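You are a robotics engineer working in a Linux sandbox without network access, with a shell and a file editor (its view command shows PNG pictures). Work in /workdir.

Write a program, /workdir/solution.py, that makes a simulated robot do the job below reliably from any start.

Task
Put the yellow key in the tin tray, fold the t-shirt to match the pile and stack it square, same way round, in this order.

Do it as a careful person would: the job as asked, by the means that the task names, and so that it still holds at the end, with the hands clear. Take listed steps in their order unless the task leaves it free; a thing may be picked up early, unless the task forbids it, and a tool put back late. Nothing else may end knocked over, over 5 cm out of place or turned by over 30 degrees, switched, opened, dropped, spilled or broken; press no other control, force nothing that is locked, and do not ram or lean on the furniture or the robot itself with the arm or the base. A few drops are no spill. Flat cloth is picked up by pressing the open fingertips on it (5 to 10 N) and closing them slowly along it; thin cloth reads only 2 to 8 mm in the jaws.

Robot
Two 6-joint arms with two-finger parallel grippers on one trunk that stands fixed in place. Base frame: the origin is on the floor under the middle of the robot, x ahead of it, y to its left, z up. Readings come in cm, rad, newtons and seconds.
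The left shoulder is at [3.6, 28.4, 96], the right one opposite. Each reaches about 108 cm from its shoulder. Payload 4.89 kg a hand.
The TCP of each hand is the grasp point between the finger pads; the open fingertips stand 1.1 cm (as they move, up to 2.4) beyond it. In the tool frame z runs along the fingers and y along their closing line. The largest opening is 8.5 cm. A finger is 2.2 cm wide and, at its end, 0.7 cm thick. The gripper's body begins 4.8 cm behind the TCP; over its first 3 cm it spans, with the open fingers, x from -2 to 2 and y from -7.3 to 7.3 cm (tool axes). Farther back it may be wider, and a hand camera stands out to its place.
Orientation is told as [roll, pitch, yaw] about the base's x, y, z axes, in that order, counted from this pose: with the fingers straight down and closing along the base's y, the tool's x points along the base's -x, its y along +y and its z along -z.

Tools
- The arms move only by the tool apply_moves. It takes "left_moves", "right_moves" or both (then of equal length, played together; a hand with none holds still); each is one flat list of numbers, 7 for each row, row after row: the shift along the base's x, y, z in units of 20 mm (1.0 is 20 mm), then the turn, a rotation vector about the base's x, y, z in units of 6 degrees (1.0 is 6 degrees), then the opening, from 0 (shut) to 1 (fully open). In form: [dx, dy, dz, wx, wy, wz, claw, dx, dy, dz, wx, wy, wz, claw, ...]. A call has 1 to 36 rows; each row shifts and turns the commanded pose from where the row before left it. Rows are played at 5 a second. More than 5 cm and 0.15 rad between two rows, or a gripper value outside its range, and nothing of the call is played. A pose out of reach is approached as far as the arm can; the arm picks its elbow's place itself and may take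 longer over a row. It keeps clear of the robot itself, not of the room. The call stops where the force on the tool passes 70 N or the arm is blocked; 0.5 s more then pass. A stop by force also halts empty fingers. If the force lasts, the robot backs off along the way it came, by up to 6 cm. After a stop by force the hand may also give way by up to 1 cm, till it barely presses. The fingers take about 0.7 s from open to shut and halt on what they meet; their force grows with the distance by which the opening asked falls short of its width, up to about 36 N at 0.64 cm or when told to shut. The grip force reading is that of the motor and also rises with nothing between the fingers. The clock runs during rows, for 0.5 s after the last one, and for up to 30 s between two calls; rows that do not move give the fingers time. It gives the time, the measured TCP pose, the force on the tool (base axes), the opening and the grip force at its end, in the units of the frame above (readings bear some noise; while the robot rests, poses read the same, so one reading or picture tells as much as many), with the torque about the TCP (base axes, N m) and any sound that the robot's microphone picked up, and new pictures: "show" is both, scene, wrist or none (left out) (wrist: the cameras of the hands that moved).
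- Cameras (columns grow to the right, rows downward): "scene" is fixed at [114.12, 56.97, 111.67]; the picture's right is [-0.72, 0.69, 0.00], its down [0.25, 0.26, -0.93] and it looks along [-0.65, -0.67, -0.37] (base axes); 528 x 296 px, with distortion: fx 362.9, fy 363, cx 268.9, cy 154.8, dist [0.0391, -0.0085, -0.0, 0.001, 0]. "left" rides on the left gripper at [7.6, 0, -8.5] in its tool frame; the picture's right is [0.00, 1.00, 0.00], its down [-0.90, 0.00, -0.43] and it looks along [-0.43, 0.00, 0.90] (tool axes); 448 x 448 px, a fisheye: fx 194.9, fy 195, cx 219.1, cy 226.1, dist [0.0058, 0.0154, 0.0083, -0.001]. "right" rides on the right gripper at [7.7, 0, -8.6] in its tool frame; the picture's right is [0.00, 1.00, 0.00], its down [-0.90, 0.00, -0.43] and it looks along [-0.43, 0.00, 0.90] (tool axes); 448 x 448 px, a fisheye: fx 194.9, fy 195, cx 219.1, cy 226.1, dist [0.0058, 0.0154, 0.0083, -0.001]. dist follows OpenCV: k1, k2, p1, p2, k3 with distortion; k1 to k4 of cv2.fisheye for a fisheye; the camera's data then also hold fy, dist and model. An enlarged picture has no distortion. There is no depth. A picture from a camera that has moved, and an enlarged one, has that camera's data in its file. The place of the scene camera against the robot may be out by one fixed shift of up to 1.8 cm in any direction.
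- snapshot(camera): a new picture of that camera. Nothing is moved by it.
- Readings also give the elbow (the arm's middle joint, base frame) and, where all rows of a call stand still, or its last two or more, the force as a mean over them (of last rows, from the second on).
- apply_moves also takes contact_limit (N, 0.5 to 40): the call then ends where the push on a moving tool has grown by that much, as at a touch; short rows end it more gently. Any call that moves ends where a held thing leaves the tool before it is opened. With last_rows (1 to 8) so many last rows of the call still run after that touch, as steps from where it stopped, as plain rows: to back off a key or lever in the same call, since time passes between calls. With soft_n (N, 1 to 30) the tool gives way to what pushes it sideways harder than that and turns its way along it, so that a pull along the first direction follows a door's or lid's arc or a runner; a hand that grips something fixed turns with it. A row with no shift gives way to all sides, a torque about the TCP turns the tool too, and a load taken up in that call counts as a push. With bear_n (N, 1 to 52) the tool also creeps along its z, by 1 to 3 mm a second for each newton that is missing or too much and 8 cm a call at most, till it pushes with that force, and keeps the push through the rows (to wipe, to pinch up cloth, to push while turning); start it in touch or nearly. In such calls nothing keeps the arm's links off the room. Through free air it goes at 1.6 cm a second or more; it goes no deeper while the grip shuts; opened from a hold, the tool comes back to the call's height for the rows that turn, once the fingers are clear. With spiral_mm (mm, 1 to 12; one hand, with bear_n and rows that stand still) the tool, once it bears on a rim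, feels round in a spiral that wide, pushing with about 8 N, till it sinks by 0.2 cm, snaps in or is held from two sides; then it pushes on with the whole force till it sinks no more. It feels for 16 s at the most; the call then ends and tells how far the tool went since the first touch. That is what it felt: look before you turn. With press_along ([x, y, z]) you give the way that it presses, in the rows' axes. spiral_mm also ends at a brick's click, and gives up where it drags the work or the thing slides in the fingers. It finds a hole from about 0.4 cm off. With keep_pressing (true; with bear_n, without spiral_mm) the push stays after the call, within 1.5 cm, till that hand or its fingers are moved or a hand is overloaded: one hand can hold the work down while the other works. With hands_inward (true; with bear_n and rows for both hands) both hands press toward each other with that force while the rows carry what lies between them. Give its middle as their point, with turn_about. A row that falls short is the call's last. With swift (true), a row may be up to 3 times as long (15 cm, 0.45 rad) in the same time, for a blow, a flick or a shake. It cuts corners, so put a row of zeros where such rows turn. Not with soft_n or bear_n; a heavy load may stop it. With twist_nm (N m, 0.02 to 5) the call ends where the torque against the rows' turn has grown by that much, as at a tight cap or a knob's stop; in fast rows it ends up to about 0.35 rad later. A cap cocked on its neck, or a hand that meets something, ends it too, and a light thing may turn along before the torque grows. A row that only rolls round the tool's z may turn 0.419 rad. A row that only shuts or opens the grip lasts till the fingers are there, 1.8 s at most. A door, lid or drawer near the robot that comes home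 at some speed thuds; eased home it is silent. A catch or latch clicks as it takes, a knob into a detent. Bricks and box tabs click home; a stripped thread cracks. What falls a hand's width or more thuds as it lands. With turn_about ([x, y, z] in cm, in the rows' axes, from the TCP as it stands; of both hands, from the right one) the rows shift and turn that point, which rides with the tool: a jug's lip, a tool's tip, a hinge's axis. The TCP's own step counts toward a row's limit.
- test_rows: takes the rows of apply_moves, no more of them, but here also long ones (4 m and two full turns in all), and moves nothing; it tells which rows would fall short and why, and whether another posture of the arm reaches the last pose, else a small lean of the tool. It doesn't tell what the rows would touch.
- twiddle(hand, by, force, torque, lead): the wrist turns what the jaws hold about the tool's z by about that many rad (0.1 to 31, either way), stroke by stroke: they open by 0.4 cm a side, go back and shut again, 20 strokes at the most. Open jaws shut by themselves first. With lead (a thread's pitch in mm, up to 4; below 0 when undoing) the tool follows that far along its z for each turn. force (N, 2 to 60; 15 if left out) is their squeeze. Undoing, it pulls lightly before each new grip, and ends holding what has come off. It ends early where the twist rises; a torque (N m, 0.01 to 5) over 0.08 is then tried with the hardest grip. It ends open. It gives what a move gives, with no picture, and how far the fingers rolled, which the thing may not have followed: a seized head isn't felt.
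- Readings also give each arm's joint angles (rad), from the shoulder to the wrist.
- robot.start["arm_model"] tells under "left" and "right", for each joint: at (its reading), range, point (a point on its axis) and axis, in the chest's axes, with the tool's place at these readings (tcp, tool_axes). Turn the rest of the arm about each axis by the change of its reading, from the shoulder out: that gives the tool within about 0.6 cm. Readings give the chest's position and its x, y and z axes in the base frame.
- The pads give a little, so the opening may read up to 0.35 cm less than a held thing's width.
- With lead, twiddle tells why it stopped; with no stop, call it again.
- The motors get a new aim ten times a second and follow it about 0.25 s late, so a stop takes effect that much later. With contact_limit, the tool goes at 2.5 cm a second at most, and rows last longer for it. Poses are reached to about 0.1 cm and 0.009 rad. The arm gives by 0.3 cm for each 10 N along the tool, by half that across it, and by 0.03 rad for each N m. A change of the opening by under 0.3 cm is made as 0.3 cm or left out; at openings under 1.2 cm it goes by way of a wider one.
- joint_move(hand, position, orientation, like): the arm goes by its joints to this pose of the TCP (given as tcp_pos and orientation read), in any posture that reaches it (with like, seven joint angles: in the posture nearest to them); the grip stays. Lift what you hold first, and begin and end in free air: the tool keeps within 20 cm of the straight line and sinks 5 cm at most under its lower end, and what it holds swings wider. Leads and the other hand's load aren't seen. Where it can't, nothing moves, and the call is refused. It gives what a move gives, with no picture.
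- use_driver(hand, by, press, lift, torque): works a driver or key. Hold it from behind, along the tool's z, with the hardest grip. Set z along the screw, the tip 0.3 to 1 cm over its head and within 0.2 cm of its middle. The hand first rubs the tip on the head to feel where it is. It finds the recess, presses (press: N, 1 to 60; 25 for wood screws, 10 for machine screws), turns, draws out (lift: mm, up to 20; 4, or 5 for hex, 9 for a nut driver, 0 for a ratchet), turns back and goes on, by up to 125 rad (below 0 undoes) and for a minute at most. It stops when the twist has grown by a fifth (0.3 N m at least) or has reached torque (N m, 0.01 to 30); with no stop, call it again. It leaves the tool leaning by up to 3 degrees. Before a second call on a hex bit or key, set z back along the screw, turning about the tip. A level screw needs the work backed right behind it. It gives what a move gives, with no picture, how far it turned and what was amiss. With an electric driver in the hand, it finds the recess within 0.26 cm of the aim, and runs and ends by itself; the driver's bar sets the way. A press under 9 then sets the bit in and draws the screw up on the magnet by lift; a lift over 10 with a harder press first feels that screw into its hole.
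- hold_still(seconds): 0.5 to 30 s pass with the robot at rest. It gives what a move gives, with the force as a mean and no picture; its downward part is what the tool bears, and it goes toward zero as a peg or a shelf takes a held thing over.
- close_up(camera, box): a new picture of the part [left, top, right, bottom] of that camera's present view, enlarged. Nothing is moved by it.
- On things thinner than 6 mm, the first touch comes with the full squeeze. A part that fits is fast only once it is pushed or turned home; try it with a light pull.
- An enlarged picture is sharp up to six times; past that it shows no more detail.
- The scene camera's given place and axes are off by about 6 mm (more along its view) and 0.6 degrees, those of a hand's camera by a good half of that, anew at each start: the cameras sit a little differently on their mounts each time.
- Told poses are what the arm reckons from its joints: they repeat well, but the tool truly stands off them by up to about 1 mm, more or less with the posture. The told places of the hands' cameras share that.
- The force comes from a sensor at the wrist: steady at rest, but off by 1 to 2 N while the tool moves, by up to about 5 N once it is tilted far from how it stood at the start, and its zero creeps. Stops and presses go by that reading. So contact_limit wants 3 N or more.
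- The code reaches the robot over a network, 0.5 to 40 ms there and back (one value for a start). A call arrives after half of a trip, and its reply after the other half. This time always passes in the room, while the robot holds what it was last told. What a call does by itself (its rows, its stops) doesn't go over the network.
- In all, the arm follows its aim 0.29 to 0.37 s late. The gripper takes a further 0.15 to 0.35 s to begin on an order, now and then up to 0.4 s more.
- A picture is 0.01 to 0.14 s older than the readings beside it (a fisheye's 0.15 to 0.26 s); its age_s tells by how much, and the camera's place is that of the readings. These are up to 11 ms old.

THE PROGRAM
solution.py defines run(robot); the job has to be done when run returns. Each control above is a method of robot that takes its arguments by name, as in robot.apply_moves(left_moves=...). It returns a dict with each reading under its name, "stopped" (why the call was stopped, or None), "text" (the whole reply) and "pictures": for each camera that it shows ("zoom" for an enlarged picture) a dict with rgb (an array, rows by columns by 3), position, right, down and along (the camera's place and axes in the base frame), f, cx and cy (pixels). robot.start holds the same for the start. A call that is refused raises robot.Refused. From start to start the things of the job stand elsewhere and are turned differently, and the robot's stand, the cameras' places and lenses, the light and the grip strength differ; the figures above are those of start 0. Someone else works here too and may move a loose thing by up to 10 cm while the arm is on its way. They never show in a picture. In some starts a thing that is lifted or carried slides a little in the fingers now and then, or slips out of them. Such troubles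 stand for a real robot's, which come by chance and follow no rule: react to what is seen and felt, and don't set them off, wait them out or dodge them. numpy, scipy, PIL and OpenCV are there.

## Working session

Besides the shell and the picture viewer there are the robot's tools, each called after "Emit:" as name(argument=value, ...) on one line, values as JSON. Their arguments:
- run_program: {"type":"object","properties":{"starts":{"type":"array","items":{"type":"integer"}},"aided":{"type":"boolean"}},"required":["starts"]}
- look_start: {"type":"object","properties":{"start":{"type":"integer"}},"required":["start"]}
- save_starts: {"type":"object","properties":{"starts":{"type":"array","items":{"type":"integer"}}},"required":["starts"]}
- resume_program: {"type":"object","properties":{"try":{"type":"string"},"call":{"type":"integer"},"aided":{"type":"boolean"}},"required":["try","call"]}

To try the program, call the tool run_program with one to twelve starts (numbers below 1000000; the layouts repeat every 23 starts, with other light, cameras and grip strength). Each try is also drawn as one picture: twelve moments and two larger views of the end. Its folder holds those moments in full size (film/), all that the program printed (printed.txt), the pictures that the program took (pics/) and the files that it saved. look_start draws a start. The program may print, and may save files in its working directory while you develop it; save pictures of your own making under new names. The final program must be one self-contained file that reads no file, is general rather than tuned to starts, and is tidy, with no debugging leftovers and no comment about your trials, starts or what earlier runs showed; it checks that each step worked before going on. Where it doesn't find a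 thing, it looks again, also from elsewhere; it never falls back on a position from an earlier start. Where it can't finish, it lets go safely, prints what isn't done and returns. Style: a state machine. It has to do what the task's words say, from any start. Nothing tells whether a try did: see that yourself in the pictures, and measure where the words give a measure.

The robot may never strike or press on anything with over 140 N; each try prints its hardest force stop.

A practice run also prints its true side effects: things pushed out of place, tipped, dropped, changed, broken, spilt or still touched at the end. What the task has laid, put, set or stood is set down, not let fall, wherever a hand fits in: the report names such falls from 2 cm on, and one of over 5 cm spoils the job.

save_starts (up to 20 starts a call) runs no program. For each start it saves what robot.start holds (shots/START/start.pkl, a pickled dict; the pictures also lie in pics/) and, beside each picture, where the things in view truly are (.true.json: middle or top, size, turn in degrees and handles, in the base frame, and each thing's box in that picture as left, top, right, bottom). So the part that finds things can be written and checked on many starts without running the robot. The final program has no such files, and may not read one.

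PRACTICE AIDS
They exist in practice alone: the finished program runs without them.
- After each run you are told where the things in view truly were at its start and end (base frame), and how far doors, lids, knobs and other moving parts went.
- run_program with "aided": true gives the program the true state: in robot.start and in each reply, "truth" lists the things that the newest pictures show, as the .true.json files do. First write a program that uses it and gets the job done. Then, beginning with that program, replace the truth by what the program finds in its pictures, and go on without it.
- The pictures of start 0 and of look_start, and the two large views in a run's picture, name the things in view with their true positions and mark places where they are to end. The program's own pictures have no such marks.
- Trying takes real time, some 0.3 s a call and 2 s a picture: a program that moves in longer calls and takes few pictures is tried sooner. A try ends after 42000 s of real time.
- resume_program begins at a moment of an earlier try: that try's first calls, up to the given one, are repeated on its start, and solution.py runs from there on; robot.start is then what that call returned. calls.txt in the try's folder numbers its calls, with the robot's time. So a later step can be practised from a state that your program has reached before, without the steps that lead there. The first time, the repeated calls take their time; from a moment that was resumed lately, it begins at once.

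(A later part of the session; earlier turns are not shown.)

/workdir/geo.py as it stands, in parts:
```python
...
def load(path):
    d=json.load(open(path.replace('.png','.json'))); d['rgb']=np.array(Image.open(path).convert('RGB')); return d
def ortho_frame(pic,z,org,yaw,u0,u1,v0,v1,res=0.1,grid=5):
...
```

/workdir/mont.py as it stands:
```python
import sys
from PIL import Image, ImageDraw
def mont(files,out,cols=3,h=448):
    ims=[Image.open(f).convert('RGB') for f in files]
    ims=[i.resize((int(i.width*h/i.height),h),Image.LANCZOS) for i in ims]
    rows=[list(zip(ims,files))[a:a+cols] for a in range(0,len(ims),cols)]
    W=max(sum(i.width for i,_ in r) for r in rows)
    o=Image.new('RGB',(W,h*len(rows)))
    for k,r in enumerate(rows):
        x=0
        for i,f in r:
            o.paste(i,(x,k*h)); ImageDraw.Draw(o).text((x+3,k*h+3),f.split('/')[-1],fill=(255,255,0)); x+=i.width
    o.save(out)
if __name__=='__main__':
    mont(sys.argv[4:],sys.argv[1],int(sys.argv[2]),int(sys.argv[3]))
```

Emit:
run_program(starts=[21,16,14], aided=true)

```text
start 21: the program ran to its end; ended at 24 s after 8 calls; force stops 0; side effects: none; picture: runs/004_start21/film.png
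truly, at the start (base frame, cm): yellow key middle [67.2, -3.7, 74.9], turned -78.0 degrees; key tray top [60.0, -27.0, 74.4], turned -90.0 degrees; red t-shirt middle [76.6, 23.6, 74.2], its own corners (two of the hem, then the upper outer ends) [[50.7, 5.3, 74.2], [50.6, 41.7, 74.3], [89.2, 51.1, 74.3], [89.4, -3.8, 74.3]], the middle of its top edge [99.0, 23.7, 74.2], 100% lying open; tin tray middle [60.0, -27.0, 75.1], turned -90.0 degrees; folded red t-shirt middle [90.8, -22.3, 77.1], turned -80.0 degrees; folded red t-shirt middle [91.0, -22.5, 75.0], turned -83.0 degrees
truly, at the end (base frame, cm): yellow key middle [67.2, -3.7, 74.9], turned -78.0 degrees; key tray top [60.0, -27.0, 74.4], turned -90.0 degrees; red t-shirt middle [76.4, 25.9, 74.5], its own corners (two of the hem, then the upper outer ends) [[51.1, 21.0, 75.9], [50.6, 39.9, 74.2], [89.4, 48.7, 74.2], [89.4, 25.0, 75.0]], the middle of its top edge [98.7, 21.2, 74.2], 75% lying open; tin tray middle [60.0, -27.0, 75.1], turned -90.0 degrees; folded red t-shirt middle [90.8, -22.3, 77.1], turned -80.0 degrees; folded red t-shirt middle [91.0, -22.5, 75.0], turned -83.0 degrees
frame [50.65 23.5 ] 0.22236284030565584 1798639795.630074
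t=3.2 real=10.3 l p=[87.66, 0.09, 77.8] o=[-0.1, -6.4, 0.3] f=[0.2, -0.6, -0.4] gap=3.59 gf=0.0 | r p=[53.67, 7.79, 77.73] o=[0.1, 0.2, 0.3] f=[0.2, 0.5, 0.0] gap=3.59 gf=0.1 
t=4.7 real=33.6 l p=[87.66, 0.11, 76.66] o=[-0.1, -6.4, 0.3] f=[0.1, -0.8, 1.9] gap=3.59 gf=0.6 STOP stopped in row 4 (left hand): the force on the tool changed by as much as was asked; the commanded pose now lies on the row's line, as far along as the tool got
t=6.1 real=64.4 r p=[53.71, 7.86, 76.55] o=[0.2, 0.1, 0.3] f=[0.0, -0.1, 1.6] gap=3.59 gf=0.0 STOP stopped in row 5 (right hand): the force on the tool changed by as much as was asked; the commanded pose now lies on the row's line, as far along as the tool got
t=14.6 real=384.6 l p=[87.71, 0.08, 76.75] o=[0.1, -6.5, 0.2] f=[0.6, -1.3, 6.8] gap=0.39 gf=8.6 | r p=[53.69, 7.85, 76.65] o=[0.4, -0.2, 0.3] f=[0.6, 1.0, 7.1] gap=0.39 gf=25.0 
t=18.4 real=148.2 l p=[87.59, 25.69, 77.24] o=[29.8, -0.2, 0.5] f=[-1.4, -0.3, 3.6] gap=0.35 gf=8.1 | r p=[53.67, 17.77, 77.29] o=[29.8, 0.5, 0.5] f=[-0.1, 0.1, 0.7] gap=0.35 gf=24.6 
held corners [[0.6, -6.1, 1.1], [0.0, 16.7, 0.2], [38.8, 25.7, 0.2], [38.9, 1.9, 0.6], [48.0, -1.8, 0.2]] top 76.7 open 0.73
t=19.6 real=40.5 l p=[87.61, 25.69, 77.33] o=[29.8, -0.2, 0.5] f=[-0.8, -0.1, 5.0] gap=3.04 gf=0.0 | r p=[53.68, 17.76, 77.29] o=[29.9, 0.4, 0.5] f=[-0.3, 0.5, 1.8] gap=3.04 gf=0.0 
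t=21.5 real=37.4 l p=[83.56, 25.71, 89.11] o=[29.8, 0.1, 0.4] f=[-0.9, 0.3, 1.6] gap=2.96 gf=0.0 | r p=[49.68, 17.78, 89.2] o=[29.8, 0.4, 0.5] f=[0.1, 0.4, -1.5] gap=2.96 gf=0.1 
t=24.1 real=9.8 l p=[70.65, 23.58, 108.04] o=[-0.1, 0.0, 0.0] f=[-0.1, 0.0, -0.3] gap=8.46 gf=0.0 | r p=[54.94, -25.02, 100.02] o=[0.4, -0.1, 0.2] f=[0.0, 0.8, -0.1] gap=8.5 gf=0.1 
after R corners [[0.4, -2.5, 1.9], [0.0, 16.4, 0.2], [38.8, 25.0, 0.2], [38.8, 1.3, 1.0], [48.0, -2.5, 0.2]] top 77.1 open 0.75
end 1798640524.4102647

start 16: the program ran to its end; ended at 21 s after 7 calls; force stops 0; side effects: none; picture: runs/004_start16/film.png
truly, at the start (base frame, cm): yellow key middle [54.5, -4.2, 74.9], turned 170.0 degrees; key tray top [55.0, -27.0, 74.4], turned -90.0 degrees; red t-shirt middle [76.1, 20.8, 74.2], its own corners (two of the hem, then the upper outer ends) [[50.3, 2.3, 74.2], [50.0, 38.8, 74.3], [88.5, 48.4, 74.3], [89.1, -6.5, 74.3]], the middle of its top edge [98.5, 21.0, 74.2], 100% lying open; tin tray middle [55.0, -27.0, 75.1], turned -90.0 degrees; folded red t-shirt middle [80.1, -27.6, 77.1], turned -76.0 degrees; folded red t-shirt middle [80.3, -27.7, 75.0], turned -79.0 degrees
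truly, at the end (base frame, cm): yellow key middle [54.5, -4.2, 74.9], turned 170.0 degrees; key tray top [55.0, -27.0, 74.4], turned -90.0 degrees; red t-shirt middle [76.5, 23.0, 74.5], its own corners (two of the hem, then the upper outer ends) [[50.6, 12.3, 74.8], [51.1, 38.1, 74.2], [89.5, 46.5, 74.2], [87.8, 19.6, 75.6]], the middle of its top edge [98.7, 18.9, 74.2], 78% lying open; tin tray middle [55.0, -27.0, 75.1], turned -90.0 degrees; folded red t-shirt middle [80.1, -27.6, 77.1], turned -76.0 degrees; folded red t-shirt middle [80.3, -27.7, 75.0], turned -79.0 degrees
frame [50.15 20.55] 0.5929493820105215 1798639797.6707346
t=2.9 real=8.7 l p=[87.37, -2.54, 77.77] o=[0.0, -8.5, 0.5] f=[0.0, 0.2, 0.5] gap=3.52 gf=0.2 
t=4.4 real=36.1 l p=[87.41, -2.52, 76.63] o=[0.0, -8.5, 0.5] f=[0.1, 0.3, 2.3] gap=3.56 gf=0.4 STOP stopped in row 5 (left hand): the force on the tool changed by as much as was asked; the commanded pose now lies on the row's line, as far along as the tool got
t=11.7 real=274.4 l p=[87.41, -2.52, 76.7] o=[0.0, -8.6, 0.5] f=[-1.3, 0.8, 7.6] gap=0.32 gf=9.8 
t=15.6 real=157.8 l p=[87.02, 22.9, 77.28] o=[0.0, 0.2, 0.7] f=[0.0, 0.0, 1.0] gap=0.28 gf=9.5 
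held corners [[0.4, -8.3, 0.8], [1.1, 17.5, 0.2], [39.6, 25.5, 0.2], [37.4, -0.2, 1.3], [48.5, -2.2, 0.2]] top 76.6 open 0.78
t=17.1 real=55.5 l p=[87.02, 22.9, 77.28] o=[0.0, 0.2, 0.7] f=[0.4, 0.2, 0.0] gap=3.0 gf=0.0 
t=19.0 real=47.0 l p=[83.0, 22.96, 89.29] o=[0.0, 0.1, 0.7] f=[0.3, 0.5, -0.2] gap=3.0 gf=0.0 
t=20.8 real=6.5 l p=[70.16, 20.7, 107.97] o=[0.0, -0.1, 0.8] f=[-0.1, -0.2, 0.4] gap=8.48 gf=0.0 
after sleeve R corners [[0.4, -8.3, 0.8], [1.1, 17.5, 0.2], [39.6, 25.5, 0.2], [37.6, -1.3, 1.6], [48.5, -2.2, 0.2]] top 76.9 open 0.78
end 1798640383.7182078

start 14: the program ran to its end; ended at 22 s after 7 calls; force stops 0; side effects: none; picture: runs/004_start14/film.png
truly, at the start (base frame, cm): yellow key middle [67.3, -0.2, 74.9], turned 131.0 degrees; key tray top [70.0, -17.0, 74.4], turned -90.0 degrees; red t-shirt middle [93.3, 34.6, 74.2], its own corners (two of the hem, then the upper outer ends) [[65.2, 19.8, 74.2], [69.9, 56.0, 74.3], [109.4, 60.2, 74.3], [102.4, 5.7, 74.3]], the middle of its top edge [115.5, 31.7, 74.2], 100% lying open; tin tray middle [70.0, -17.0, 75.1], turned -90.0 degrees
truly, at the end (base frame, cm): yellow key middle [67.3, -0.2, 74.9], turned 131.0 degrees; key tray top [70.0, -17.0, 74.4], turned -90.0 degrees; red t-shirt middle [93.5, 32.3, 74.5], its own corners (two of the hem, then the upper outer ends) [[66.7, 20.4, 74.2], [70.0, 47.6, 74.7], [105.4, 32.8, 76.1], [103.9, 8.1, 74.1]], the middle of its top edge [116.2, 34.3, 74.2], 75% lying open; tin tray middle [70.0, -17.0, 75.1], turned -90.0 degrees
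frame [67.55 37.9 ] -7.354749598566923 1798639799.2470837
t=3.7 real=11.1 l p=[106.22, 56.11, 77.83] o=[0.1, -28.9, -7.2] f=[0.5, 0.7, 0.5] gap=3.56 gf=0.1 
t=5.2 real=35.3 l p=[106.25, 56.11, 76.76] o=[0.2, -28.9, -7.2] f=[0.5, 0.9, 2.2] gap=3.56 gf=0.1 STOP stopped in row 5 (left hand): the force on the tool changed by as much as was asked; the commanded pose now lies on the row's line, as far along as the tool got
t=12.7 real=270.6 l p=[106.25, 56.22, 76.83] o=[0.1, -29.2, -7.1] f=[1.6, 1.0, 6.1] gap=0.31 gf=6.4 
t=16.6 real=143.5 l p=[102.98, 31.76, 77.26] o=[-30.0, -18.5, -7.8] f=[0.4, 0.3, 2.3] gap=0.31 gf=6.7 
held corners [[1.2, -17.5, 0.2], [1.2, 9.9, 0.8], [37.6, -1.0, 2.0], [39.6, -25.5, 0.1], [48.6, 2.1, 0.2]] top 76.9 open 0.75
t=17.9 real=44.7 l p=[103.0, 31.76, 77.25] o=[-30.3, -18.1, -7.7] f=[1.8, -0.1, 4.1] gap=3.13 gf=0.0 
t=19.8 real=43.7 l p=[99.04, 31.77, 89.14] o=[-30.3, -18.1, -7.7] f=[0.4, -0.3, 0.4] gap=3.01 gf=0.1 
t=21.7 real=7.8 l p=[83.94, 35.31, 108.02] o=[0.0, -0.2, -7.2] f=[0.6, 0.0, 0.0] gap=8.53 gf=0.0 
after sleeve L corners [[1.4, -17.5, 0.2], [1.2, 9.9, 0.7], [38.2, -0.2, 2.1], [39.9, -24.9, 0.1], [48.7, 2.7, 0.2]] top 76.7 open 0.75
end 1798640355.921728
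```

```bash
cd /workdir; ls runs; for d in $(ls -d runs/* | tail -3); do echo $d; cat $d/printed.txt | cut -c1-260; done
```

```text
003_start4
004_start14
004_start16
004_start21
runs/004_start14
frame [67.55 37.9 ] -7.354749598566923 1798639799.2470837
t=3.7 real=11.1 l p=[106.22, 56.11, 77.83] o=[0.1, -28.9, -7.2] f=[0.5, 0.7, 0.5] gap=3.56 gf=0.1 
t=5.2 real=35.3 l p=[106.25, 56.11, 76.76] o=[0.2, -28.9, -7.2] f=[0.5, 0.9, 2.2] gap=3.56 gf=0.1 STOP stopped in row 5 (left hand): the force on the tool changed by as much as was asked; the commanded pose now lies on the row's line, as far along as the tool 
t=12.7 real=270.6 l p=[106.25, 56.22, 76.83] o=[0.1, -29.2, -7.1] f=[1.6, 1.0, 6.1] gap=0.31 gf=6.4 
t=16.6 real=143.5 l p=[102.98, 31.76, 77.26] o=[-30.0, -18.5, -7.8] f=[0.4, 0.3, 2.3] gap=0.31 gf=6.7 
held corners [[1.2, -17.5, 0.2], [1.2, 9.9, 0.8], [37.6, -1.0, 2.0], [39.6, -25.5, 0.1], [48.6, 2.1, 0.2]] top 76.9 open 0.75
t=17.9 real=44.7 l p=[103.0, 31.76, 77.25] o=[-30.3, -18.1, -7.7] f=[1.8, -0.1, 4.1] gap=3.13 gf=0.0 
t=19.8 real=43.7 l p=[99.04, 31.77, 89.14] o=[-30.3, -18.1, -7.7] f=[0.4, -0.3, 0.4] gap=3.01 gf=0.1 
t=21.7 real=7.8 l p=[83.94, 35.31, 108.02] o=[0.0, -0.2, -7.2] f=[0.6, 0.0, 0.0] gap=8.53 gf=0.0 
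after sleeve L corners [[1.4, -17.5, 0.2], [1.2, 9.9, 0.7], [38.2, -0.2, 2.1], [39.9, -24.9, 0.1], [48.7, 2.7, 0.2]] top 76.7 open 0.75
end 1798640355.921728
runs/004_start16
frame [50.15 20.55] 0.5929493820105215 1798639797.6707346
t=2.9 real=8.7 l p=[87.37, -2.54, 77.77] o=[0.0, -8.5, 0.5] f=[0.0, 0.2, 0.5] gap=3.52 gf=0.2 
t=4.4 real=36.1 l p=[87.41, -2.52, 76.63] o=[0.0, -8.5, 0.5] f=[0.1, 0.3, 2.3] gap=3.56 gf=0.4 STOP stopped in row 5 (left hand): the force on the tool changed by as much as was asked; the commanded pose now lies on the row's line, as far along as the tool got
t=11.7 real=274.4 l p=[87.41, -2.52, 76.7] o=[0.0, -8.6, 0.5] f=[-1.3, 0.8, 7.6] gap=0.32 gf=9.8 
t=15.6 real=157.8 l p=[87.02, 22.9, 77.28] o=[0.0, 0.2, 0.7] f=[0.0, 0.0, 1.0] gap=0.28 gf=9.5 
held corners [[0.4, -8.3, 0.8], [1.1, 17.5, 0.2], [39.6, 25.5, 0.2], [37.4, -0.2, 1.3], [48.5, -2.2, 0.2]] top 76.6 open 0.78
t=17.1 real=55.5 l p=[87.02, 22.9, 77.28] o=[0.0, 0.2, 0.7] f=[0.4, 0.2, 0.0] gap=3.0 gf=0.0 
t=19.0 real=47.0 l p=[83.0, 22.96, 89.29] o=[0.0, 0.1, 0.7] f=[0.3, 0.5, -0.2] gap=3.0 gf=0.0 
t=20.8 real=6.5 l p=[70.16, 20.7, 107.97] o=[0.0, -0.1, 0.8] f=[-0.1, -0.2, 0.4] gap=8.48 gf=0.0 
after sleeve R corners [[0.4, -8.3, 0.8], [1.1, 17.5, 0.2], [39.6, 25.5, 0.2], [37.6, -1.3, 1.6], [48.5, -2.2, 0.2]] top 76.9 open 0.78
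end 1798640383.7182078
runs/004_start21
frame [50.65 23.5 ] 0.22236284030565584 1798639795.630074
t=3.2 real=10.3 l p=[87.66, 0.09, 77.8] o=[-0.1, -6.4, 0.3] f=[0.2, -0.6, -0.4] gap=3.59 gf=0.0 | r p=[53.67, 7.79, 77.73] o=[0.1, 0.2, 0.3] f=[0.2, 0.5, 0.0] gap=3.59 gf=0.1 
t=4.7 real=33.6 l p=[87.66, 0.11, 76.66] o=[-0.1, -6.4, 0.3] f=[0.1, -0.8, 1.9] gap=3.59 gf=0.6 STOP stopped in row 4 (left hand): the force on the tool changed by as much as was asked; the commanded pose now lies on the row's line, as far along as the tool go
t=6.1 real=64.4 r p=[53.71, 7.86, 76.55] o=[0.2, 0.1, 0.3] f=[0.0, -0.1, 1.6] gap=3.59 gf=0.0 STOP stopped in row 5 (right hand): the force on the tool changed by as much as was asked; the commanded pose now lies on the row's line, as far along as the tool got
t=14.6 real=384.6 l p=[87.71, 0.08, 76.75] o=[0.1, -6.5, 0.2] f=[0.6, -1.3, 6.8] gap=0.39 gf=8.6 | r p=[53.69, 7.85, 76.65] o=[0.4, -0.2, 0.3] f=[0.6, 1.0, 7.1] gap=0.39 gf=25.0 
t=18.4 real=148.2 l p=[87.59, 25.69, 77.24] o=[29.8, -0.2, 0.5] f=[-1.4, -0.3, 3.6] gap=0.35 gf=8.1 | r p=[53.67, 17.77, 77.29] o=[29.8, 0.5, 0.5] f=[-0.1, 0.1, 0.7] gap=0.35 gf=24.6 
held corners [[0.6, -6.1, 1.1], [0.0, 16.7, 0.2], [38.8, 25.7, 0.2], [38.9, 1.9, 0.6], [48.0, -1.8, 0.2]] top 76.7 open 0.73
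t=19.6 real=40.5 l p=[87.61, 25.69, 77.33] o=[29.8, -0.2, 0.5] f=[-0.8, -0.1, 5.0] gap=3.04 gf=0.0 | r p=[53.68, 17.76, 77.29] o=[29.9, 0.4, 0.5] f=[-0.3, 0.5, 1.8] gap=3.04 gf=0.0 
t=21.5 real=37.4 l p=[83.56, 25.71, 89.11] o=[29.8, 0.1, 0.4] f=[-0.9, 0.3, 1.6] gap=2.96 gf=0.0 | r p=[49.68, 17.78, 89.2] o=[29.8, 0.4, 0.5] f=[0.1, 0.4, -1.5] gap=2.96 gf=0.1 
t=24.1 real=9.8 l p=[70.65, 23.58, 108.04] o=[-0.1, 0.0, 0.0] f=[-0.1, 0.0, -0.3] gap=8.46 gf=0.0 | r p=[54.94, -25.02, 100.02] o=[0.4, -0.1, 0.2] f=[0.0, 0.8, -0.1] gap=8.5 gf=0.1 
after R corners [[0.4, -2.5, 1.9], [0.0, 16.4, 0.2], [38.8, 25.0, 0.2], [38.8, 1.3, 1.0], [48.0, -2.5, 0.2]] top 77.1 open 0.75
end 1798640524.4102647
```

```bash
cd /workdir; python3 -c "
from geo import *
import glob
rows=[]
for s,org,yaw in [(21,(50.65,23.5),0.2),(16,(50.15,20.55),0.6),(14,(67.55,37.9),-7.35)]:
    f=sorted(glob.glob(f'runs/004_start{s}/pics/*_left.png'))
    rows.append(ortho_frame(load(f[-1]),74.6,org,yaw,-5,55,-30,30,res=0.11))
Image.fromarray(np.hstack(rows)).save('view/o.png')
"; python3 mont.py view/m.png 4 400 runs/004_start21/pics/004_left.png runs/004_start21/pics/005_left.png runs/004_start21/pics/004_right.png runs/004_start21/pics/005_right.png  runs/004_start21/pics/008_scene.png runs/004_start14/pics/007_scene.png
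```

```text
Traceback (most recent call last):
  File "/workdir/mont.py", line 15, in <module>
    mont(sys.argv[4:],sys.argv[1],int(sys.argv[2]),int(sys.argv[3]))
    ~~~~^^^^^^^^^^^^^^^^^^^^^^^^^^^^^^^^^^^^^^^^^^^^^^^^^^^^^^^^^^^^
  File "/workdir/mont.py", line 4, in mont
    ims=[Image.open(f).convert('RGB') for f in files]
         ~~~~~~~~~~^^^
    fp = builtins.open(filename, "rb")
FileNotFoundError: [Errno 2] No such file or directory: 'runs/004_start21/pics/004_left.png'
```

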